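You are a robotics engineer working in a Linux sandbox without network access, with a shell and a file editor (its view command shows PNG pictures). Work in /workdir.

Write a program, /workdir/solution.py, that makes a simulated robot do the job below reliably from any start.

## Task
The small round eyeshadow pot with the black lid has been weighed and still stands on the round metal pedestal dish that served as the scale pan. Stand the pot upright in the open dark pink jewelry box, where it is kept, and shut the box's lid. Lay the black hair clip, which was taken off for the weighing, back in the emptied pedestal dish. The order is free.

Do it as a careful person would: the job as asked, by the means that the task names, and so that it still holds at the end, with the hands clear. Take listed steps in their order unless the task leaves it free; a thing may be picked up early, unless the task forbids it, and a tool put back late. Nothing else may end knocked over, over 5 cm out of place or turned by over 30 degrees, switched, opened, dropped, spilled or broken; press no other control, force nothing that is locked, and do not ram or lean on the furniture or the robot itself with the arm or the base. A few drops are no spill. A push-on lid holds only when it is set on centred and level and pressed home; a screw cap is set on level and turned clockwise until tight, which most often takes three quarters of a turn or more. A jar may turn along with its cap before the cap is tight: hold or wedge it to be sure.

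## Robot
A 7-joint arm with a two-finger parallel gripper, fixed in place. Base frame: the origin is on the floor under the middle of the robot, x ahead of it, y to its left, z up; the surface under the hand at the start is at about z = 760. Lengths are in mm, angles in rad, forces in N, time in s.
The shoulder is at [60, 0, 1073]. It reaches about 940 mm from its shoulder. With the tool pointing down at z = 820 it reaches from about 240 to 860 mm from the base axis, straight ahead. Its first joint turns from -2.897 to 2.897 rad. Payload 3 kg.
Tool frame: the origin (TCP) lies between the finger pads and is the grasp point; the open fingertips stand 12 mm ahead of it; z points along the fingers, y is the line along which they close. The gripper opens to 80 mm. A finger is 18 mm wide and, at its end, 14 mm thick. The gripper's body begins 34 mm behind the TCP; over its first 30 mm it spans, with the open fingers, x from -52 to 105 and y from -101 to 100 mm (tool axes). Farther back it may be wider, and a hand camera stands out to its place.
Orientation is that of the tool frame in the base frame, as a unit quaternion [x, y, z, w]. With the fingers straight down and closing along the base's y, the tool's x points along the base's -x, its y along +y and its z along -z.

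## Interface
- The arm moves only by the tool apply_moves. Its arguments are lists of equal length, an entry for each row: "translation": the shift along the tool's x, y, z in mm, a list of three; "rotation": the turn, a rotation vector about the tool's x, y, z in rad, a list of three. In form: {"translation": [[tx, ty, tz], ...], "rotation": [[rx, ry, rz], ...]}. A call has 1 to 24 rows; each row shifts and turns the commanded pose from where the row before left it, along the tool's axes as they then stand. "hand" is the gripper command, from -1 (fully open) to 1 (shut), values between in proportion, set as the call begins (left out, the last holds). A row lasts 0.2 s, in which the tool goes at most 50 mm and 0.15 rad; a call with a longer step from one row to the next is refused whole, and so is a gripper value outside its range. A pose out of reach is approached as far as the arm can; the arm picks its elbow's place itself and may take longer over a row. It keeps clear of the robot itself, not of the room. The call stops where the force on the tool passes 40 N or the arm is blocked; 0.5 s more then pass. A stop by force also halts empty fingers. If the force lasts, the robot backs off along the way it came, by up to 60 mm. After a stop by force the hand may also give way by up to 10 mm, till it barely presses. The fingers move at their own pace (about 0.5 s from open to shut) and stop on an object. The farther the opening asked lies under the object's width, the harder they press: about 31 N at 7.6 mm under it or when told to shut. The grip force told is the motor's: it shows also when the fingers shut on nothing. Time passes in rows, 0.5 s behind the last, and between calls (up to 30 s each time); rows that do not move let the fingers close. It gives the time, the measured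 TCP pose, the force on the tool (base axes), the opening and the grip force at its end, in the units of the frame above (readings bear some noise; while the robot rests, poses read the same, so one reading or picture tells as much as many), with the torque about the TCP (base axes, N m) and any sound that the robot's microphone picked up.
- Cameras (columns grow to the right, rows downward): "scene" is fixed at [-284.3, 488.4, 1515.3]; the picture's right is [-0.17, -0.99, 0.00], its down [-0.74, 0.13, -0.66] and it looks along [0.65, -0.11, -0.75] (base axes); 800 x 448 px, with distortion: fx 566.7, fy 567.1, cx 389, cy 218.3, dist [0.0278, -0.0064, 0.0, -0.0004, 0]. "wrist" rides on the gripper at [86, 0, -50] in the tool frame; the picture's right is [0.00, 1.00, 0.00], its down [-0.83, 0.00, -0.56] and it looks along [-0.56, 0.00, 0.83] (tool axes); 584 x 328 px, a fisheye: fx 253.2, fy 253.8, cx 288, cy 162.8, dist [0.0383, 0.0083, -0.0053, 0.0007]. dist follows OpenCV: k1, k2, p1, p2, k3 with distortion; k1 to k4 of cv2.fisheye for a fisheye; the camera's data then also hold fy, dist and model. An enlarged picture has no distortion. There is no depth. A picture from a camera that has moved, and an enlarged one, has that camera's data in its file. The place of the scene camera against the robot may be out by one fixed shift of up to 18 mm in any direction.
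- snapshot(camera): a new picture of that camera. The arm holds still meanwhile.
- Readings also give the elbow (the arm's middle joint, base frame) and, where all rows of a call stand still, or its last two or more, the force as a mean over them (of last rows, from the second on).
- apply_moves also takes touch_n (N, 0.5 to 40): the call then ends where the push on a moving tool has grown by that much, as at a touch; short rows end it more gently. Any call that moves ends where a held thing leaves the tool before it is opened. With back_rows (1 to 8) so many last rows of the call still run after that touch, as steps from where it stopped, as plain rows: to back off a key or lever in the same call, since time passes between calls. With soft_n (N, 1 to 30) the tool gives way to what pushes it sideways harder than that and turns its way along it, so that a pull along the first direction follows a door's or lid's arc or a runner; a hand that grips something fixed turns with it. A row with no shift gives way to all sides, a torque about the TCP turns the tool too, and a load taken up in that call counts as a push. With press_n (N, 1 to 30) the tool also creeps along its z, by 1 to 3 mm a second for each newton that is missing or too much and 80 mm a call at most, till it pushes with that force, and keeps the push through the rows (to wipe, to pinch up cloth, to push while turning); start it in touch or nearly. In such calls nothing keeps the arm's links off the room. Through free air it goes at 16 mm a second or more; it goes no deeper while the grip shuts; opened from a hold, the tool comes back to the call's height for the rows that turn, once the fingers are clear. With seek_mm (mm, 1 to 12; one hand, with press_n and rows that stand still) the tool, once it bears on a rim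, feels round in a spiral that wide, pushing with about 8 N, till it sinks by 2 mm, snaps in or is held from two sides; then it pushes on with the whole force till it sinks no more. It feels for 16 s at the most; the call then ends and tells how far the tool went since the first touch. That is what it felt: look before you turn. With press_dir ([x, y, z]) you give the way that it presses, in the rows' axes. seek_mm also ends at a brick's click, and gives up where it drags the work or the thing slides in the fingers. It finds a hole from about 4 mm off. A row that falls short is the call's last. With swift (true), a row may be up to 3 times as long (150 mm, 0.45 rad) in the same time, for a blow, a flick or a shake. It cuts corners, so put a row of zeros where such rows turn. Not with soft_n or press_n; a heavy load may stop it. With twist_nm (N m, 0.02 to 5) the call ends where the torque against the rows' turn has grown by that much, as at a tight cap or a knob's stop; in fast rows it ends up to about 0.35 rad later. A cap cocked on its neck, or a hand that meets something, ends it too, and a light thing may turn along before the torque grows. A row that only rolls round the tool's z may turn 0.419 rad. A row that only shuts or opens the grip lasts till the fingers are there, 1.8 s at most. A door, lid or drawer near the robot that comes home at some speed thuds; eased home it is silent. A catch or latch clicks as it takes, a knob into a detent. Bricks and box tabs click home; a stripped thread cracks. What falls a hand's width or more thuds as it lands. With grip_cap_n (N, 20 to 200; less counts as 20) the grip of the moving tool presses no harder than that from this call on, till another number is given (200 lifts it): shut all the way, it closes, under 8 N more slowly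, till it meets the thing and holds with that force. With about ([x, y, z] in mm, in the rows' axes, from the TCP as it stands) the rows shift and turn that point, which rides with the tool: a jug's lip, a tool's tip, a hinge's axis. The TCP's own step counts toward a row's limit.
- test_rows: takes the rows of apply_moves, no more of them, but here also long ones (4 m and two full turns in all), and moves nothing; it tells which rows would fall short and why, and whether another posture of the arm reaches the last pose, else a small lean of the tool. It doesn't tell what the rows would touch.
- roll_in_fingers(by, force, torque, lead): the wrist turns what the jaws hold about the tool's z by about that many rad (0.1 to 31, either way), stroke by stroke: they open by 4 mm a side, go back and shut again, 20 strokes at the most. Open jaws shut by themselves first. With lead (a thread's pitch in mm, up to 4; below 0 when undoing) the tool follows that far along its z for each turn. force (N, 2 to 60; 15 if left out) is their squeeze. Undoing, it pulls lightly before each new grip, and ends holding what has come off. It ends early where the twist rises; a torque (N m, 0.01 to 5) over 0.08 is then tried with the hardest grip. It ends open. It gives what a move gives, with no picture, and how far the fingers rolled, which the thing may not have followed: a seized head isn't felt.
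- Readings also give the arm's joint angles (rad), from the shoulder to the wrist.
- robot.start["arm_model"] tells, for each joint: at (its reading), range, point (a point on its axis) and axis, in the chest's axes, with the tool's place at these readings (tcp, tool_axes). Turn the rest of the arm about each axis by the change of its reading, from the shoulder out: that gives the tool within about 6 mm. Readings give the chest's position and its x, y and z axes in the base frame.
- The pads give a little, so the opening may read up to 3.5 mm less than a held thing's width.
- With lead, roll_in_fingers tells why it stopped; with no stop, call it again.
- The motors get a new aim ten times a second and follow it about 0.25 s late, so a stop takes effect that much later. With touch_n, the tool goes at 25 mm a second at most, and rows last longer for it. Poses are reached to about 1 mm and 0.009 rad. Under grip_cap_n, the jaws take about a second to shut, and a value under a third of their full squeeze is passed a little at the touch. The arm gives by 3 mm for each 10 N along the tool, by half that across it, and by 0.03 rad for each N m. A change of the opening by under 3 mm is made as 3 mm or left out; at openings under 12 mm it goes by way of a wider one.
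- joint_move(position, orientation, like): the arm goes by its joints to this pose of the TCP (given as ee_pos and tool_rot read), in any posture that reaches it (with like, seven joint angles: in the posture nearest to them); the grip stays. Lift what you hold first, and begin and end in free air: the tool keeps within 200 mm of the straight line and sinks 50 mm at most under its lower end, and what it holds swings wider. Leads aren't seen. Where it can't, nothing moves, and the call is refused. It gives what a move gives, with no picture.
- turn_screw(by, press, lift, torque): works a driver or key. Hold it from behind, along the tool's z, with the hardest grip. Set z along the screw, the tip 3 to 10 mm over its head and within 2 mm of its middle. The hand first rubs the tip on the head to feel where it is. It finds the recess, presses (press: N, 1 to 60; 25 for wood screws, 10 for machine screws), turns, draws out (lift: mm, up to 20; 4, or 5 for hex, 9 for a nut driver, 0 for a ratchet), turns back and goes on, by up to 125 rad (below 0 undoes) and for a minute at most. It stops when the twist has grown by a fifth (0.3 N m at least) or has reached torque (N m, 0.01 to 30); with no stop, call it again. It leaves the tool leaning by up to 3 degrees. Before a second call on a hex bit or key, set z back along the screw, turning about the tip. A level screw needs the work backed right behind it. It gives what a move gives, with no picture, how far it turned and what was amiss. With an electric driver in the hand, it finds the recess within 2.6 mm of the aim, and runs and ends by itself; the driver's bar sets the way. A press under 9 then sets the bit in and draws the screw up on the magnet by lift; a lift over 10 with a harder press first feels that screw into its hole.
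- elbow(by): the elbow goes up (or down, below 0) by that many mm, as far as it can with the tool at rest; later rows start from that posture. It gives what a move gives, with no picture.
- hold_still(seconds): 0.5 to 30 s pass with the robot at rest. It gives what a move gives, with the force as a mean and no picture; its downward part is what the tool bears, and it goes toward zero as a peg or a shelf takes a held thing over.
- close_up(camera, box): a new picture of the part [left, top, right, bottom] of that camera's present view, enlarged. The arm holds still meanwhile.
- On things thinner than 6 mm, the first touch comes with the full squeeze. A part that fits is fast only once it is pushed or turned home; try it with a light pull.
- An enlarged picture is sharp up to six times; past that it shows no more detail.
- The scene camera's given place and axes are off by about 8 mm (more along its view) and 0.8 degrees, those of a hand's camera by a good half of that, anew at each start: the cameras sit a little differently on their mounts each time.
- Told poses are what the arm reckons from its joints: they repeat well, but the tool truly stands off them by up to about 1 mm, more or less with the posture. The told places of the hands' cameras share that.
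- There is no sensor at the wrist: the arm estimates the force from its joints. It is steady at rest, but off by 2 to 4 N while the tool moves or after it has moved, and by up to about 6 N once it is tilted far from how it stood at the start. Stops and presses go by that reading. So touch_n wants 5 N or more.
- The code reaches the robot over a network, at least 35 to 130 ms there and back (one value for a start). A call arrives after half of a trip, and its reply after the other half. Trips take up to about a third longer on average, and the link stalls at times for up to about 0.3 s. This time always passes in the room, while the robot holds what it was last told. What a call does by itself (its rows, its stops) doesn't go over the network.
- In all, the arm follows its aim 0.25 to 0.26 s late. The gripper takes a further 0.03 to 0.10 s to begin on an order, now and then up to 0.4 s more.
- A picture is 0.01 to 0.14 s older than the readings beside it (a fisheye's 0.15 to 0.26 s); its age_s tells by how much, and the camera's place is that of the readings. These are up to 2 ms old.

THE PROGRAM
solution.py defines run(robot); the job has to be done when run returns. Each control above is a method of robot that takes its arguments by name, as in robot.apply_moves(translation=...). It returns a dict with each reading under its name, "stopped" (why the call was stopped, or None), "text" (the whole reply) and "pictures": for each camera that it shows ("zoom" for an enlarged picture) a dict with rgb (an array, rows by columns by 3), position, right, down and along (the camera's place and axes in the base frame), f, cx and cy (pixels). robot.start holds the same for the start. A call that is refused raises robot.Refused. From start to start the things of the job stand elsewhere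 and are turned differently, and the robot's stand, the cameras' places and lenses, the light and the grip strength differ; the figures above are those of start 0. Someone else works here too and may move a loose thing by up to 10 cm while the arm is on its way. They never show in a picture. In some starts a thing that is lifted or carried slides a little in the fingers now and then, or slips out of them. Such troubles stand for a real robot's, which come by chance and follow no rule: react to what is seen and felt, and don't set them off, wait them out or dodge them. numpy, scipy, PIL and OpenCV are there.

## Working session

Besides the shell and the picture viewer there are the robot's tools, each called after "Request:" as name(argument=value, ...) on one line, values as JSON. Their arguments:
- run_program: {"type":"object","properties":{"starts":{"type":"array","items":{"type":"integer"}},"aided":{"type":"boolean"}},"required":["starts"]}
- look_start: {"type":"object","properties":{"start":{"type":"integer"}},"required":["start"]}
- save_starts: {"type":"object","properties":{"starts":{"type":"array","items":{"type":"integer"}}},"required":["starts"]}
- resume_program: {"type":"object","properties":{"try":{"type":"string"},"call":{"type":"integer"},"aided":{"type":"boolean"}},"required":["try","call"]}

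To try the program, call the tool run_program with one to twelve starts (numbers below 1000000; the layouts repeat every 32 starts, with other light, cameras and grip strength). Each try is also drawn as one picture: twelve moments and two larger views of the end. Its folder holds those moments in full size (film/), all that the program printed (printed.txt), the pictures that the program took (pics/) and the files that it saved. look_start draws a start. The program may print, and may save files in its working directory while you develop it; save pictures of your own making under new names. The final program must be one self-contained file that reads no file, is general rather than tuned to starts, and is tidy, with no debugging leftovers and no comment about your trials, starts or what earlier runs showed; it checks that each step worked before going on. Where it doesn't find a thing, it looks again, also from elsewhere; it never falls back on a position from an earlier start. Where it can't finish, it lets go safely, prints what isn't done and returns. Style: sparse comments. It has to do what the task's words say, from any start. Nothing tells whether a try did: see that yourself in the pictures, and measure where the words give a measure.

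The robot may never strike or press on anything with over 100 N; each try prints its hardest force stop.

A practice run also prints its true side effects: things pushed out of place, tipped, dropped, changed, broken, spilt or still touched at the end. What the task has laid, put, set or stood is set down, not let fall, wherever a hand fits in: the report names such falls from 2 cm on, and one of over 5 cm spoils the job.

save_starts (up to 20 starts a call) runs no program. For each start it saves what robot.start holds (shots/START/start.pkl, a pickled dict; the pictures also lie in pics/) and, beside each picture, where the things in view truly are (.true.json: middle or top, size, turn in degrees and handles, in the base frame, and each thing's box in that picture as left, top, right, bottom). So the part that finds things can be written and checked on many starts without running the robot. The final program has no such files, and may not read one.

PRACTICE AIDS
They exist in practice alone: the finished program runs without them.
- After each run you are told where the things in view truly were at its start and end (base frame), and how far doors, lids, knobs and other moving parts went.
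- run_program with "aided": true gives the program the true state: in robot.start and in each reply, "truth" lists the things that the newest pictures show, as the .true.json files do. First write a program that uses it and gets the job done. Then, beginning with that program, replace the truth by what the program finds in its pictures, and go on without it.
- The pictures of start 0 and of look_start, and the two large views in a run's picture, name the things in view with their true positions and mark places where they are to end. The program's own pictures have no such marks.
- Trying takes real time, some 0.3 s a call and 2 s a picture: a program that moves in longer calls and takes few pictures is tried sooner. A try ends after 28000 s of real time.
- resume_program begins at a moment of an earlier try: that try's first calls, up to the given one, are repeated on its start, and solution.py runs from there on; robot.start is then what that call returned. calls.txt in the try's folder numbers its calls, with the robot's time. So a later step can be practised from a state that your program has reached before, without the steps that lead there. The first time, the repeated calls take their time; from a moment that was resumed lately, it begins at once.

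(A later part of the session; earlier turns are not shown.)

Request:
run_program(starts=[1059,1091], aided=false)

```text
start 1059: the program ran to its end; ended at 149 s after 81 calls; force stops 0; side effects: none; picture: runs/065_start1059/film.png
truly, at the start (base frame, mm): eyeshadow pot middle [496.0, 410.0, 844.0], turned -45.0 degrees; case top [358.0, 513.0, 765.0], turned -141.0 degrees; jewelry box lid middle [413.0, 446.0, 910.0], turned to 100.0 degrees (shut 0.0, open 100.0); hair clip middle [128.0, 545.0, 764.0], turned 4.0 degrees; clip stand top [496.0, 410.0, 834.0], turned -45.0 degrees; black hair clip arm middle [128.0, 545.0, 766.0], turned to -0.0 degrees (shut 0.0, open 24.0)
truly, at the end (base frame, mm): jewelry box lid middle [358.0, 513.0, 854.0], turned to -0.0 degrees (shut 0.0, open 100.0); hair clip middle [493.0, 409.0, 838.0], turned 4.0 degrees; clip stand top [496.0, 410.0, 834.0], turned -45.0 degrees; black hair clip arm middle [493.0, 409.0, 840.0], turned to -0.0 degrees (shut 0.0, open 24.0); pedestal dish middle [496.0, 410.0, 807.0], turned -45.0 degrees; jewelry box middle [356.0, 515.0, 802.0], turned -141.0 degrees; mirror head middle [773.0, 610.0, 1088.0], turned to -0.0 degrees (shut 0.0, open 180.0); mirror light knob middle [730.0, 560.0, 790.0], turned to 0.0 degrees (shut 0.0, open 120.0); bangle middle [559.0, 657.0, 765.0], turned -45.0 degrees; paper tissue middle [766.0, 460.0, 762.0], its own corners [[679.0, 465.0, 762.0], [723.0, 382.0, 760.0], [856.0, 452.0, 760.0], [807.0, 539.0, 760.0]], 100% lying open; swatch card middle [760.0, 322.0, 760.0], turned -39.0 degrees; makeup mirror middle [773.0, 610.0, 929.0], turned -45.0 degrees
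truly, parts that move: jewelry box lid turns from 0 (shut) to 100 (open) degrees: 100 at the start, -0 to 100 on the way, -0 at the end; black hair clip arm turns from 0 (shut) to 24 (open) degrees: -0 at the start, -0 to -0 on the way, -0 at the end; mirror head turns from 0 (shut) to 180 (open) degrees: -0 at the start, -0 to -0 on the way, -0 at the end; mirror light knob turns from 0 (shut) to 120 (open) degrees: 0 at the start, 0 to 0 on the way, 0 at the end; palette lid turns from 0 (shut) to 135 (open) degrees: -0 at the start, -0 to -0 on the way, -0 at the end

start 1091: the program ran to its end; ended at 144 s after 79 calls; force stops 0; side effects: none; picture: runs/065_start1091/film.png
truly, at the start (base frame, mm): eyeshadow pot middle [496.0, 409.0, 844.0], turned -45.0 degrees; case top [359.0, 513.0, 765.0], turned -141.0 degrees; jewelry box lid middle [413.0, 446.0, 910.0], turned to 100.0 degrees (shut 0.0, open 100.0); hair clip middle [129.0, 544.0, 764.0], turned 4.0 degrees; clip stand top [496.0, 409.0, 834.0], turned -45.0 degrees; eyeshadow pot lid middle [496.0, 409.0, 854.0], turned -45.0 degrees; jewelry box middle [357.0, 515.0, 802.0], turned -141.0 degrees
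truly, at the end (base frame, mm): jewelry box lid middle [358.0, 513.0, 854.0], turned to -0.0 degrees (shut 0.0, open 100.0); hair clip middle [494.0, 410.0, 838.0], turned 4.0 degrees; clip stand top [496.0, 409.0, 834.0], turned -45.0 degrees; black hair clip arm middle [493.0, 410.0, 840.0], turned to -0.0 degrees (shut 0.0, open 24.0); pedestal dish middle [496.0, 409.0, 807.0], turned -45.0 degrees; jewelry box middle [357.0, 515.0, 802.0], turned -141.0 degrees; mirror head middle [774.0, 610.0, 1088.0], turned to -0.0 degrees (shut 0.0, open 180.0); bangle middle [559.0, 657.0, 765.0], turned -45.0 degrees; mirror light knob middle [730.0, 559.0, 790.0], turned to 0.0 degrees (shut 0.0, open 120.0); paper tissue middle [766.0, 460.0, 762.0], its own corners [[679.0, 464.0, 762.0], [723.0, 382.0, 760.0], [856.0, 452.0, 760.0], [808.0, 539.0, 760.0]], 100% lying open; swatch card middle [760.0, 322.0, 760.0], turned -39.0 degrees; makeup mirror middle [774.0, 610.0, 929.0], turned -45.0 degrees
truly, parts that move: jewelry box lid turns from 0 (shut) to 100 (open) degrees: 100 at the start, -0 to 100 on the way, -0 at the end; black hair clip arm turns from 0 (shut) to 24 (open) degrees: -0 at the start, -0 to -0 on the way, -0 at the end; mirror head turns from 0 (shut) to 180 (open) degrees: -0 at the start, -0 to -0 on the way, -0 at the end; mirror light knob turns from 0 (shut) to 120 (open) degrees: 0 at the start, 0 to 0 on the way, 0 at the end; palette lid turns from 0 (shut) to 135 (open) degrees: -0 at the start, -0 to -0 on the way, -0 at the end
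```

Request:
run_program(starts=[336,337,338,339,340,341,342,343,344,345,346,347], aided=false)

```text
start 336: the program ran to its end; ended at 140 s after 74 calls; force stops 0; side effects: none; picture: runs/066_start336/film.png
truly, at the start (base frame, mm): eyeshadow pot middle [440.0, 324.0, 844.0], turned -45.0 degrees; case top [69.0, 563.0, 765.0], turned 10.0 degrees; jewelry box lid middle [55.0, 648.0, 910.0], turned to 100.0 degrees (shut 0.0, open 100.0); hair clip middle [296.0, 419.0, 764.0], turned -120.0 degrees; clip stand top [440.0, 324.0, 834.0], turned -45.0 degrees; jewelry box middle [70.0, 560.0, 802.0], turned 10.0 degrees; black hair clip arm middle [296.0, 420.0, 766.0], turned to -0.0 degrees (shut 0.0, open 24.0); eyeshadow pot lid middle [440.0, 324.0, 854.0], turned -45.0 degrees
truly, at the end (base frame, mm): jewelry box lid middle [69.0, 563.0, 854.0], turned to -0.0 degrees (shut 0.0, open 100.0); hair clip middle [439.0, 321.0, 838.0], turned -99.0 degrees; clip stand top [440.0, 324.0, 834.0], turned -45.0 degrees; black hair clip arm middle [439.0, 321.0, 840.0], turned to -0.0 degrees (shut 0.0, open 24.0); pedestal dish middle [440.0, 324.0, 807.0], turned -45.0 degrees; mirror head middle [738.0, 504.0, 1088.0], turned to -0.0 degrees (shut 0.0, open 180.0); bangle middle [503.0, 572.0, 765.0], turned -45.0 degrees; mirror light knob middle [695.0, 454.0, 790.0], turned to 0.0 degrees (shut 0.0, open 120.0); paper tissue middle [731.0, 354.0, 762.0], its own corners [[644.0, 358.0, 762.0], [687.0, 276.0, 760.0], [820.0, 346.0, 760.0], [772.0, 433.0, 760.0]], 100% lying open; swatch card middle [724.0, 216.0, 760.0], turned -39.0 degrees; makeup mirror middle [738.0, 504.0, 929.0], turned -45.0 degrees
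truly, parts that move: jewelry box lid turns from 0 (shut) to 100 (open) degrees: 100 at the start, 0 to 100 on the way, -0 at the end; black hair clip arm turns from 0 (shut) to 24 (open) degrees: -0 at the start, -0 to -0 on the way, -0 at the end; mirror head turns from 0 (shut) to 180 (open) degrees: -0 at the start, -0 to -0 on the way, -0 at the end; mirror light knob turns from 0 (shut) to 120 (open) degrees: 0 at the start, 0 to 0 on the way, 0 at the end; palette lid turns from 0 (shut) to 135 (open) degrees: -0 at the start, -0 to -0 on the way, -0 at the end

start 337: the program ran to its end; ended at 129 s after 73 calls; force stops 0; side effects: none; picture: runs/066_start337/film.png
truly, at the start (base frame, mm): eyeshadow pot middle [454.0, 440.0, 844.0], turned -45.0 degrees; case top [202.0, 663.0, 765.0], turned -62.0 degrees; jewelry box lid middle [278.0, 705.0, 910.0], turned to 100.0 degrees (shut 0.0, open 100.0); hair clip middle [296.0, 429.0, 764.0], turned -139.0 degrees; clip stand top [454.0, 440.0, 834.0], turned -45.0 degrees; eyeshadow pot lid middle [454.0, 440.0, 854.0], turned -45.0 degrees; pedestal dish middle [454.0, 440.0, 807.0], turned -45.0 degrees; mirror head middle [774.0, 539.0, 1088.0], turned to -0.0 degrees (shut 0.0, open 180.0); black hair clip arm middle [296.0, 429.0, 766.0], turned to -0.0 degrees (shut 0.0, open 24.0)
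truly, at the end (base frame, mm): jewelry box lid middle [202.0, 663.0, 854.0], turned to -0.0 degrees (shut 0.0, open 100.0); hair clip middle [453.0, 436.0, 838.0], turned -139.0 degrees; clip stand top [454.0, 440.0, 834.0], turned -45.0 degrees; black hair clip arm middle [453.0, 436.0, 840.0], turned to -0.0 degrees (shut 0.0, open 24.0); pedestal dish middle [454.0, 440.0, 807.0], turned -45.0 degrees; mirror head middle [774.0, 539.0, 1088.0], turned to -0.0 degrees (shut 0.0, open 180.0); mirror light knob middle [730.0, 489.0, 790.0], turned to 0.0 degrees (shut 0.0, open 120.0); bangle middle [518.0, 687.0, 765.0], turned -45.0 degrees; makeup mirror middle [774.0, 539.0, 929.0], turned -45.0 degrees; jewelry box middle [200.0, 662.0, 802.0], turned -62.0 degrees; paper tissue middle [766.0, 389.0, 762.0], its own corners [[679.0, 394.0, 762.0], [723.0, 311.0, 760.0], [856.0, 381.0, 760.0], [808.0, 468.0, 760.0]], 100% lying open
truly, parts that move: jewelry box lid turns from 0 (shut) to 100 (open) degrees: 100 at the start, -0 to 100 on the way, -0 at the end; mirror head turns from 0 (shut) to 180 (open) degrees: -0 at the start, -0 to -0 on the way, -0 at the end; black hair clip arm turns from 0 (shut) to 24 (open) degrees: -0 at the start, -0 to -0 on the way, -0 at the end; mirror light knob turns from 0 (shut) to 120 (open) degrees: 0 at the start, 0 to 0 on the way, 0 at the end; gold hair clip arm turns from 0 (shut) to 24 (open) degrees: -0 at the start, -0 to -0 on the way, -0 at the end

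start 338: the program ran to its end; ended at 141 s after 74 calls; force stops 0; side effects: none; picture: runs/066_start338/film.png
truly, at the start (base frame, mm): eyeshadow pot middle [418.0, 416.0, 844.0], turned -45.0 degrees; case top [230.0, 708.0, 765.0], turned -131.0 degrees; jewelry box lid middle [295.0, 651.0, 910.0], turned to 100.0 degrees (shut 0.0, open 100.0); hair clip middle [71.0, 597.0, 764.0], turned 51.0 degrees; clip stand top [418.0, 416.0, 834.0], turned -45.0 degrees; eyeshadow pot lid middle [418.0, 416.0, 854.0], turned -45.0 degrees; pedestal dish middle [418.0, 416.0, 807.0], turned -45.0 degrees
truly, at the end (base frame, mm): jewelry box lid middle [230.0, 708.0, 854.0], turned to -0.0 degrees (shut 0.0, open 100.0); hair clip middle [416.0, 415.0, 838.0], turned 51.0 degrees; clip stand top [418.0, 416.0, 834.0], turned -45.0 degrees; black hair clip arm middle [416.0, 415.0, 840.0], turned to -0.0 degrees (shut 0.0, open 24.0); pedestal dish middle [418.0, 416.0, 807.0], turned -45.0 degrees; mirror head middle [738.0, 574.0, 1088.0], turned to -0.0 degrees (shut 0.0, open 180.0); bangle middle [482.0, 664.0, 765.0], turned -45.0 degrees; mirror light knob middle [695.0, 524.0, 790.0], turned to 0.0 degrees (shut 0.0, open 120.0); paper tissue middle [731.0, 425.0, 762.0], its own corners [[644.0, 429.0, 762.0], [688.0, 346.0, 760.0], [820.0, 416.0, 760.0], [772.0, 503.0, 760.0]], 100% lying open; jewelry box middle [228.0, 710.0, 802.0], turned -131.0 degrees; makeup mirror middle [738.0, 574.0, 929.0], turned -45.0 degrees; swatch card middle [725.0, 287.0, 760.0], turned -39.0 degrees
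truly, parts that move: jewelry box lid turns from 0 (shut) to 100 (open) degrees: 100 at the start, -0 to 100 on the way, -0 at the end; black hair clip arm turns from 0 (shut) to 24 (open) degrees: -0 at the start, -0 to -0 on the way, -0 at the end; mirror head turns from 0 (shut) to 180 (open) degrees: -0 at the start, -0 to -0 on the way, -0 at the end; mirror light knob turns from 0 (shut) to 120 (open) degrees: 0 at the start, 0 to 0 on the way, 0 at the end; gold hair clip arm turns from 0 (shut) to 24 (open) degrees: -0 at the start, -0 to -0 on the way, -0 at the end; palette lid turns from 0 (shut) to 135 (open) degrees: -0 at the start, -0 to -0 on the way, -0 at the end

start 339: the program ran to its end; ended at 157 s after 74 calls; force stops 0; side effects: none; picture: runs/066_start339/film.png
truly, at the start (base frame, mm): eyeshadow pot middle [512.0, 90.0, 844.0], turned -90.0 degrees; case top [470.0, 620.0, 765.0], turned 170.0 degrees; jewelry box lid middle [455.0, 535.0, 910.0], turned to 100.0 degrees (shut 0.0, open 100.0); hair clip middle [495.0, 322.0, 764.0], turned 109.0 degrees; clip stand top [512.0, 90.0, 834.0], turned -90.0 degrees; eyeshadow pot lid middle [512.0, 90.0, 854.0], turned -90.0 degrees
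truly, at the end (base frame, mm): jewelry box lid middle [470.0, 620.0, 854.0], turned to -0.0 degrees (shut 0.0, open 100.0); hair clip middle [512.0, 88.0, 838.0], turned 94.0 degrees; clip stand top [512.0, 90.0, 834.0], turned -90.0 degrees; black hair clip arm middle [512.0, 88.0, 840.0], turned to -0.0 degrees (shut 0.0, open 24.0); pedestal dish middle [512.0, 90.0, 807.0], turned -90.0 degrees; bangle middle [732.0, 220.0, 765.0], turned -90.0 degrees; mirror head middle [878.0, -66.0, 1088.0], turned to -0.0 degrees (shut 0.0, open 180.0); mirror light knob middle [812.0, -71.0, 790.0], turned to 0.0 degrees (shut 0.0, open 120.0)
truly, parts that move: jewelry box lid turns from 0 (shut) to 100 (open) degrees: 100 at the start, -0 to 100 on the way, -0 at the end; black hair clip arm turns from 0 (shut) to 24 (open) degrees: -0 at the start, -0 to -0 on the way, -0 at the end; mirror head turns from 0 (shut) to 180 (open) degrees: -0 at the start, -0 to -0 on the way, -0 at the end; mirror light knob turns from 0 (shut) to 120 (open) degrees: 0 at the start, 0 to 0 on the way, 0 at the end

start 340: the program ran to its end; ended at 1666 s after 824 calls; force stops 0; side effects: none; picture: runs/066_start340/film.png
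truly, at the start (base frame, mm): eyeshadow pot middle [590.0, 48.0, 844.0], turned -90.0 degrees; case top [585.0, 562.0, 765.0], turned 68.0 degrees; jewelry box lid middle [505.0, 594.0, 910.0], turned to 100.0 degrees (shut 0.0, open 100.0); hair clip middle [515.0, 311.0, 764.0], turned -23.0 degrees; clip stand top [590.0, 48.0, 834.0], turned -90.0 degrees
truly, at the end (base frame, mm): eyeshadow pot middle [588.0, 459.0, 855.0], turned -5.0 degrees; case top [585.0, 562.0, 765.0], turned 68.0 degrees; jewelry box lid middle [505.0, 594.0, 910.0], turned to 100.0 degrees (shut 0.0, open 100.0); hair clip middle [515.0, 311.0, 764.0], turned -23.0 degrees; clip stand top [590.0, 48.0, 834.0], turned -90.0 degrees; eyeshadow pot lid middle [588.0, 459.0, 865.0], turned -5.0 degrees; jewelry box middle [588.0, 561.0, 802.0], turned 68.0 degrees; black hair clip arm middle [515.0, 311.0, 766.0], turned to -0.0 degrees (shut 0.0, open 24.0)
truly, parts that move: jewelry box lid turns from 0 (shut) to 100 (open) degrees: 100 at the start, 100 to 100 on the way, 100 at the end; black hair clip arm turns from 0 (shut) to 24 (open) degrees: -0 at the start, -0 to -0 on the way, -0 at the end; gold hair clip arm turns from 0 (shut) to 24 (open) degrees: -0 at the start, -0 to -0 on the way, -0 at the end; mirror head turns from 0 (shut) to 180 (open) degrees: -0 at the start, -0 to -0 on the way, -0 at the end; mirror light knob turns from 0 (shut) to 120 (open) degrees: 0 at the start, 0 to 0 on the way, 0 at the end
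stow_pot: the arm stopped on its way (stopped in row 20: the held thing left the tool; the commanded pose is now the measured one)
stow_pot: the pot is not in sight
stow_pot: the pot is not in sight
stow_pot: the pot is not in sight
stow_pot: the pot is not in sight
stow_pot: the pot is not in sight
stow_pot: the pot is not in sight
stow_pot: the pot is not in sight
stow_pot: the pot is not in sight
stow_pot: the pot is not in sight
stow_pot: the pot is not in sight
stow_pot: the pot is not in sight
stow_pot: the pot is not in sight
stow_pot: the pot is not in sight
stow_pot: the pot is not in sight
stow_pot: the pot is not in sight
Not done: the pot is not in the box.
Not done: the box's lid is not shut.
Not done: the clip is not in the dish.

start 341: the program ran to its end; ended at 180 s after 93 calls; force stops 0; side effects: none; picture: runs/066_start341/film.png
truly, at the start (base frame, mm): eyeshadow pot middle [445.0, 390.0, 844.0], turned -45.0 degrees; case top [114.0, 581.0, 765.0], turned 8.0 degrees; jewelry box lid middle [101.0, 666.0, 910.0], turned to 100.0 degrees (shut 0.0, open 100.0); hair clip middle [342.0, 450.0, 764.0], turned -35.0 degrees; clip stand top [445.0, 390.0, 834.0], turned -45.0 degrees; eyeshadow pot lid middle [445.0, 390.0, 854.0], turned -45.0 degrees; pedestal dish middle [445.0, 390.0, 807.0], turned -45.0 degrees
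truly, at the end (base frame, mm): jewelry box lid middle [114.0, 580.0, 854.0], turned to -0.0 degrees (shut 0.0, open 100.0); hair clip middle [446.0, 386.0, 838.0], turned -45.0 degrees; clip stand top [445.0, 390.0, 834.0], turned -45.0 degrees; black hair clip arm middle [446.0, 386.0, 840.0], turned to -0.0 degrees (shut 0.0, open 24.0); pedestal dish middle [445.0, 390.0, 807.0], turned -45.0 degrees; mirror head middle [738.0, 575.0, 1088.0], turned to -0.0 degrees (shut 0.0, open 180.0); bangle middle [508.0, 637.0, 765.0], turned -45.0 degrees; mirror light knob middle [695.0, 524.0, 790.0], turned to 0.0 degrees (shut 0.0, open 120.0); paper tissue middle [731.0, 425.0, 762.0], its own corners [[644.0, 429.0, 762.0], [687.0, 347.0, 760.0], [820.0, 417.0, 760.0], [772.0, 504.0, 760.0]], 100% lying open; swatch card middle [724.0, 287.0, 760.0], turned -39.0 degrees; makeup mirror middle [738.0, 575.0, 929.0], turned -45.0 degrees
truly, parts that move: jewelry box lid turns from 0 (shut) to 100 (open) degrees: 100 at the start, -0 to 100 on the way, -0 at the end; black hair clip arm turns from 0 (shut) to 24 (open) degrees: -0 at the start, -0 to -0 on the way, -0 at the end; mirror head turns from 0 (shut) to 180 (open) degrees: -0 at the start, -0 to -0 on the way, -0 at the end; mirror light knob turns from 0 (shut) to 120 (open) degrees: 0 at the start, 0 to 0 on the way, 0 at the end; palette lid turns from 0 (shut) to 135 (open) degrees: -0 at the start, -0 to -0 on the way, -0 at the end
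lay_clip: the fingers did not get hold of the thing

start 342: the program ran to its end; ended at 150 s after 78 calls; force stops 0; side effects: cream pot was dropped, not set down; eyeshadow pot was let fall 10 cm into its place; picture: runs/066_start342/film.png
truly, at the start (base frame, mm): eyeshadow pot middle [547.0, 40.0, 844.0], turned -90.0 degrees; case top [496.0, 539.0, 765.0], turned -94.0 degrees; jewelry box lid middle [582.0, 533.0, 910.0], turned to 100.0 degrees (shut 0.0, open 100.0); hair clip middle [437.0, 389.0, 764.0], turned -101.0 degrees; clip stand top [547.0, 40.0, 834.0], turned -90.0 degrees; eyeshadow pot lid middle [547.0, 40.0, 854.0], turned -90.0 degrees; pedestal dish middle [547.0, 40.0, 807.0], turned -90.0 degrees
truly, at the end (base frame, mm): jewelry box lid middle [496.0, 539.0, 854.0], turned to -0.0 degrees (shut 0.0, open 100.0); hair clip middle [547.0, 38.0, 838.0], turned -101.0 degrees; clip stand top [547.0, 40.0, 834.0], turned -90.0 degrees; black hair clip arm middle [547.0, 38.0, 840.0], turned to -0.0 degrees (shut 0.0, open 24.0); pedestal dish middle [547.0, 40.0, 807.0], turned -90.0 degrees; bangle middle [767.0, 170.0, 765.0], turned -90.0 degrees; mirror light knob middle [862.0, -121.0, 790.0], turned to 0.0 degrees (shut 0.0, open 120.0)
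truly, parts that move: jewelry box lid turns from 0 (shut) to 100 (open) degrees: 100 at the start, -0 to 100 on the way, -0 at the end; black hair clip arm turns from 0 (shut) to 24 (open) degrees: -0 at the start, -0 to -0 on the way, -0 at the end; mirror light knob turns from 0 (shut) to 120 (open) degrees: 0 at the start, 0 to 0 on the way, 0 at the end; mirror head turns from 0 (shut) to 180 (open) degrees: -0 at the start, -0 to -0 on the way, -0 at the end
stow_pot: the hand met something on its way into the box
The pot fell into the box, too deep to be taken again.

start 343: the program ran to its end; ended at 138 s after 76 calls; force stops 0; side effects: none; picture: runs/066_start343/film.png
truly, at the start (base frame, mm): eyeshadow pot middle [531.0, 374.0, 844.0], turned -45.0 degrees; case top [389.0, 612.0, 765.0], turned -55.0 degrees; jewelry box lid middle [461.0, 661.0, 910.0], turned to 100.0 degrees (shut 0.0, open 100.0); hair clip middle [289.0, 387.0, 764.0], turned 17.0 degrees; clip stand top [531.0, 374.0, 834.0], turned -45.0 degrees; eyeshadow pot lid middle [531.0, 374.0, 854.0], turned -45.0 degrees; pedestal dish middle [531.0, 374.0, 807.0], turned -45.0 degrees; black hair clip arm middle [289.0, 387.0, 766.0], turned to -0.0 degrees (shut 0.0, open 24.0)
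truly, at the end (base frame, mm): jewelry box lid middle [389.0, 612.0, 854.0], turned to -0.0 degrees (shut 0.0, open 100.0); hair clip middle [529.0, 374.0, 838.0], turned 1.0 degrees; clip stand top [531.0, 374.0, 834.0], turned -45.0 degrees; black hair clip arm middle [529.0, 374.0, 840.0], turned to -0.0 degrees (shut 0.0, open 24.0); pedestal dish middle [531.0, 374.0, 807.0], turned -45.0 degrees; mirror head middle [809.0, 575.0, 1088.0], turned to -0.0 degrees (shut 0.0, open 180.0); jewelry box middle [387.0, 610.0, 802.0], turned -55.0 degrees; mirror light knob middle [766.0, 524.0, 790.0], turned to 0.0 degrees (shut 0.0, open 120.0); bangle middle [594.0, 622.0, 765.0], turned -45.0 degrees; paper tissue middle [802.0, 425.0, 762.0], its own corners [[715.0, 429.0, 762.0], [758.0, 347.0, 760.0], [891.0, 417.0, 760.0], [843.0, 504.0, 760.0]], 100% lying open; swatch card middle [795.0, 287.0, 760.0], turned -39.0 degrees; makeup mirror middle [809.0, 575.0, 929.0], turned -45.0 degrees
truly, parts that move: jewelry box lid turns from 0 (shut) to 100 (open) degrees: 100 at the start, -0 to 100 on the way, -0 at the end; black hair clip arm turns from 0 (shut) to 24 (open) degrees: -0 at the start, -0 to -0 on the way, -0 at the end; mirror head turns from 0 (shut) to 180 (open) degrees: -0 at the start, -0 to -0 on the way, -0 at the end; mirror light knob turns from 0 (shut) to 120 (open) degrees: 0 at the start, 0 to 0 on the way, 0 at the end; palette lid turns from 0 (shut) to 135 (open) degrees: -0 at the start, -0 to -0 on the way, -0 at the end; gold hair clip arm turns from 0 (shut) to 24 (open) degrees: -0 at the start, -0 to -0 on the way, -0 at the end

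start 344: the program ran to its end; ended at 126 s after 72 calls; force stops 0; side effects: none; picture: runs/066_start344/film.png
truly, at the start (base frame, mm): eyeshadow pot middle [630.0, -10.0, 844.0], turned -90.0 degrees; case top [611.0, 288.0, 765.0], turned -73.0 degrees; jewelry box lid middle [694.0, 313.0, 910.0], turned to 100.0 degrees (shut 0.0, open 100.0); hair clip middle [450.0, 43.0, 764.0], turned -2.0 degrees; clip stand top [630.0, -10.0, 834.0], turned -90.0 degrees; jewelry box middle [608.0, 287.0, 802.0], turned -73.0 degrees
truly, at the end (base frame, mm): jewelry box lid middle [611.0, 288.0, 854.0], turned to -0.0 degrees (shut 0.0, open 100.0); hair clip middle [629.0, -10.0, 838.0], turned -2.0 degrees; clip stand top [630.0, -10.0, 834.0], turned -90.0 degrees; black hair clip arm middle [629.0, -10.0, 840.0], turned to -0.0 degrees (shut 0.0, open 24.0); pedestal dish middle [630.0, -10.0, 807.0], turned -90.0 degrees; mirror head middle [928.0, -166.0, 1088.0], turned to -0.0 degrees (shut 0.0, open 180.0); bangle middle [850.0, 120.0, 765.0], turned -90.0 degrees; mirror light knob middle [862.0, -171.0, 790.0], turned to 0.0 degrees (shut 0.0, open 120.0); jewelry box middle [608.0, 287.0, 802.0], turned -73.0 degrees; makeup mirror middle [928.0, -166.0, 929.0], turned -90.0 degrees; paper tissue middle [817.0, -267.0, 762.0], its own corners [[759.0, -202.0, 762.0], [731.0, -291.0, 760.0], [874.0, -336.0, 760.0], [902.0, -240.0, 760.0]], 100% lying open
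truly, parts that move: jewelry box lid turns from 0 (shut) to 100 (open) degrees: 100 at the start, 0 to 100 on the way, -0 at the end; black hair clip arm turns from 0 (shut) to 24 (open) degrees: -0 at the start, -0 to -0 on the way, -0 at the end; mirror head turns from 0 (shut) to 180 (open) degrees: -0 at the start, -0 to -0 on the way, -0 at the end; mirror light knob turns from 0 (shut) to 120 (open) degrees: 0 at the start, 0 to 0 on the way, 0 at the end; gold hair clip arm turns from 0 (shut) to 24 (open) degrees: -0 at the start, -0 to -0 on the way, -0 at the end

start 345: the program ran to its end; ended at 142 s after 73 calls; force stops 0; side effects: none; picture: runs/066_start345/film.png
truly, at the start (base frame, mm): eyeshadow pot middle [420.0, 414.0, 844.0], turned -45.0 degrees; case top [72.0, 593.0, 765.0], turned 168.0 degrees; jewelry box lid middle [54.0, 508.0, 910.0], turned to 100.0 degrees (shut 0.0, open 100.0); hair clip middle [259.0, 414.0, 764.0], turned -135.0 degrees; clip stand top [420.0, 414.0, 834.0], turned -45.0 degrees; jewelry box middle [73.0, 595.0, 802.0], turned 168.0 degrees
truly, at the end (base frame, mm): jewelry box lid middle [72.0, 593.0, 854.0], turned to -0.0 degrees (shut 0.0, open 100.0); hair clip middle [418.0, 411.0, 838.0], turned -135.0 degrees; clip stand top [420.0, 414.0, 834.0], turned -45.0 degrees; black hair clip arm middle [418.0, 411.0, 840.0], turned to -0.0 degrees (shut 0.0, open 24.0); pedestal dish middle [420.0, 414.0, 807.0], turned -45.0 degrees; mirror head middle [738.0, 574.0, 1088.0], turned to -0.0 degrees (shut 0.0, open 180.0); bangle middle [484.0, 662.0, 765.0], turned -45.0 degrees; mirror light knob middle [695.0, 524.0, 790.0], turned to 0.0 degrees (shut 0.0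, open 120.0); paper tissue middle [731.0, 425.0, 762.0], its own corners [[644.0, 429.0, 762.0], [688.0, 346.0, 760.0], [820.0, 416.0, 760.0], [772.0, 503.0, 760.0]], 100% lying open; makeup mirror middle [738.0, 574.0, 929.0], turned -45.0 degrees; swatch card middle [725.0, 287.0, 760.0], turned -39.0 degrees
truly, parts that move: jewelry box lid turns from 0 (shut) to 100 (open) degrees: 100 at the start, -0 to 100 on the way, -0 at the end; black hair clip arm turns from 0 (shut) to 24 (open) degrees: -0 at the start, -0 to -0 on the way, -0 at the end; mirror head turns from 0 (shut) to 180 (open) degrees: -0 at the start, -0 to -0 on the way, -0 at the end; mirror light knob turns from 0 (shut) to 120 (open) degrees: 0 at the start, 0 to 0 on the way, 0 at the end

start 346: the program ran to its end; ended at 147 s after 74 calls; force stops 0; side effects: none; picture: runs/066_start346/film.png
truly, at the start (base frame, mm): eyeshadow pot middle [590.0, -42.0, 844.0], turned -90.0 degrees; jewelry box lid middle [512.0, 401.0, 910.0], turned to 100.0 degrees (shut 0.0, open 100.0); hair clip middle [492.0, 277.0, 764.0], turned 30.0 degrees; clip stand top [590.0, -42.0, 834.0], turned -90.0 degrees; eyeshadow pot lid middle [590.0, -42.0, 854.0], turned -90.0 degrees; black hair clip arm middle [492.0, 277.0, 766.0], turned to -0.0 degrees (shut 0.0, open 24.0); pedestal dish middle [590.0, -42.0, 807.0], turned -90.0 degrees; jewelry box middle [599.0, 422.0, 802.0], turned 104.0 degrees
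truly, at the end (base frame, mm): jewelry box lid middle [596.0, 421.0, 854.0], turned to -0.0 degrees (shut 0.0, open 100.0); hair clip middle [589.0, -43.0, 838.0], turned 44.0 degrees; clip stand top [590.0, -42.0, 834.0], turned -90.0 degrees; black hair clip arm middle [589.0, -43.0, 840.0], turned to -0.0 degrees (shut 0.0, open 24.0); pedestal dish middle [590.0, -42.0, 807.0], turned -90.0 degrees; mirror head middle [928.0, -116.0, 1088.0], turned to -0.0 degrees (shut 0.0, open 180.0); bangle middle [810.0, 88.0, 765.0], turned -90.0 degrees; mirror light knob middle [862.0, -121.0, 790.0], turned to 0.0 degrees (shut 0.0, open 120.0); paper tissue middle [817.0, -217.0, 762.0], its own corners [[759.0, -152.0, 762.0], [731.0, -241.0, 760.0], [874.0, -286.0, 760.0], [902.0, -190.0, 760.0]], 100% lying open; swatch card middle [715.0, -310.0, 760.0], turned -84.0 degrees; makeup mirror middle [928.0, -116.0, 929.0], turned -90.0 degrees
truly, parts that move: jewelry box lid turns from 0 (shut) to 100 (open) degrees: 100 at the start, -0 to 100 on the way, -0 at the end; black hair clip arm turns from 0 (shut) to 24 (open) degrees: -0 at the start, -0 to -0 on the way, -0 at the end; mirror head turns from 0 (shut) to 180 (open) degrees: -0 at the start, -0 to -0 on the way, -0 at the end; mirror light knob turns from 0 (shut) to 120 (open) degrees: 0 at the start, 0 to 0 on the way, 0 at the end; palette lid turns from 0 (shut) to 135 (open) degrees: -0 at the start, -0 to -0 on the way, -0 at the end

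start 347: the program ran to its end; ended at 157 s after 76 calls; force stops 0; side effects: none; picture: runs/066_start347/film.png
truly, at the start (base frame, mm): eyeshadow pot middle [392.0, 449.0, 844.0], turned -45.0 degrees; case top [34.0, 759.0, 765.0], turned 8.0 degrees; jewelry box lid middle [21.0, 845.0, 910.0], turned to 100.0 degrees (shut 0.0, open 100.0); hair clip middle [375.0, 317.0, 764.0], turned -101.0 degrees; clip stand top [392.0, 449.0, 834.0], turned -45.0 degrees
truly, at the end (base frame, mm): jewelry box lid middle [34.0, 759.0, 854.0], turned to -0.0 degrees (shut 0.0, open 100.0); hair clip middle [394.0, 446.0, 838.0], turned -87.0 degrees; clip stand top [392.0, 449.0, 834.0], turned -45.0 degrees; black hair clip arm middle [394.0, 446.0, 840.0], turned to -0.0 degrees (shut 0.0, open 24.0); pedestal dish middle [392.0, 449.0, 807.0], turned -45.0 degrees; bangle middle [456.0, 697.0, 765.0], turned -45.0 degrees; mirror head middle [774.0, 610.0, 1088.0], turned to -0.0 degrees (shut 0.0, open 180.0); mirror light knob middle [730.0, 559.0, 790.0], turned to 0.0 degrees (shut 0.0, open 120.0)
truly, parts that move: jewelry box lid turns from 0 (shut) to 100 (open) degrees: 100 at the start, -0 to 100 on the way, -0 at the end; black hair clip arm turns from 0 (shut) to 24 (open) degrees: -0 at the start, -0 to -0 on the way, -0 at the end; mirror head turns from 0 (shut) to 180 (open) degrees: -0 at the start, -0 to -0 on the way, -0 at the end; mirror light knob turns from 0 (shut) to 120 (open) degrees: 0 at the start, 0 to 0 on the way, 0 at the end
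```

```bash
cd /workdir; wc -l solution.py dev/p*.py; cat runs/066_start342/printed.txt; cat runs/066_start342/calls.txt | tail -80
```

```text
  1596 solution.py
   206 dev/p0_head.py
   315 dev/p1_motion.py
    54 dev/p2_truth.py
    83 dev/p2a_view.py
   351 dev/p2b_find.py
   641 dev/p3_task.py
     8 dev/plan.py
     9 dev/potsheet.py
    11 dev/potsheet2.py
  3274 total
stow_pot: the hand met something on its way into the box
The pot fell into the box, too deep to be taken again.
1 0.1 s snapshot
2 0.1 s snapshot
3 0.6 s snapshot
4 0.7 s snapshot
5 5.2 s apply_moves
6 5.2 s snapshot
7 10.5 s apply_moves
8 10.6 s close_up
9 15.5 s apply_moves
10 15.6 s close_up
11 19.7 s apply_moves
12 19.8 s close_up
13 23.2 s apply_moves
14 23.3 s close_up
15 28.3 s apply_moves
16 28.4 s snapshot
17 33.6 s apply_moves
18 33.6 s close_up
19 35.6 s apply_moves
20 37.5 s apply_moves
21 37.6 s close_up
22 41.5 s apply_moves
23 44.0 s apply_moves
24 45.4 s apply_moves
25 47.2 s apply_moves
26 53.3 s apply_moves
27 55.1 s apply_moves
28 55.1 s snapshot
29 55.6 s apply_moves
30 57.0 s apply_moves
31 62.5 s apply_moves
32 63.3 s apply_moves
33 63.4 s close_up
34 67.7 s apply_moves
35 67.8 s close_up
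36 72.9 s apply_moves
37 72.9 s snapshot
38 73.3 s close_up
39 74.8 s apply_moves
40 76.5 s apply_moves
41 76.5 s snapshot
42 80.1 s apply_moves
43 80.2 s snapshot
44 83.1 s apply_moves
45 90.1 s apply_moves
46 92.1 s apply_moves
47 93.2 s apply_moves
48 95.8 s apply_moves
49 95.8 s snapshot
50 98.7 s apply_moves
51 98.8 s snapshot
52 102.2 s apply_moves
53 104.6 s apply_moves
54 105.6 s apply_moves
55 106.5 s apply_moves
56 108.7 s apply_moves
57 109.7 s apply_moves
58 109.8 s snapshot
59 109.8 s snapshot
60 114.3 s apply_moves
61 114.4 s snapshot
62 117.9 s apply_moves
63 117.9 s close_up
64 119.9 s apply_moves
65 122.5 s apply_moves
66 122.5 s close_up
67 127.5 s apply_moves
68 131.0 s apply_moves
69 132.4 s apply_moves
70 134.2 s apply_moves
71 139.5 s apply_moves
72 139.6 s close_up
73 142.2 s apply_moves
74 144.6 s apply_moves
75 145.9 s apply_moves
76 147.7 s apply_moves
77 150.2 s apply_moves
78 150.3 s close_up
```

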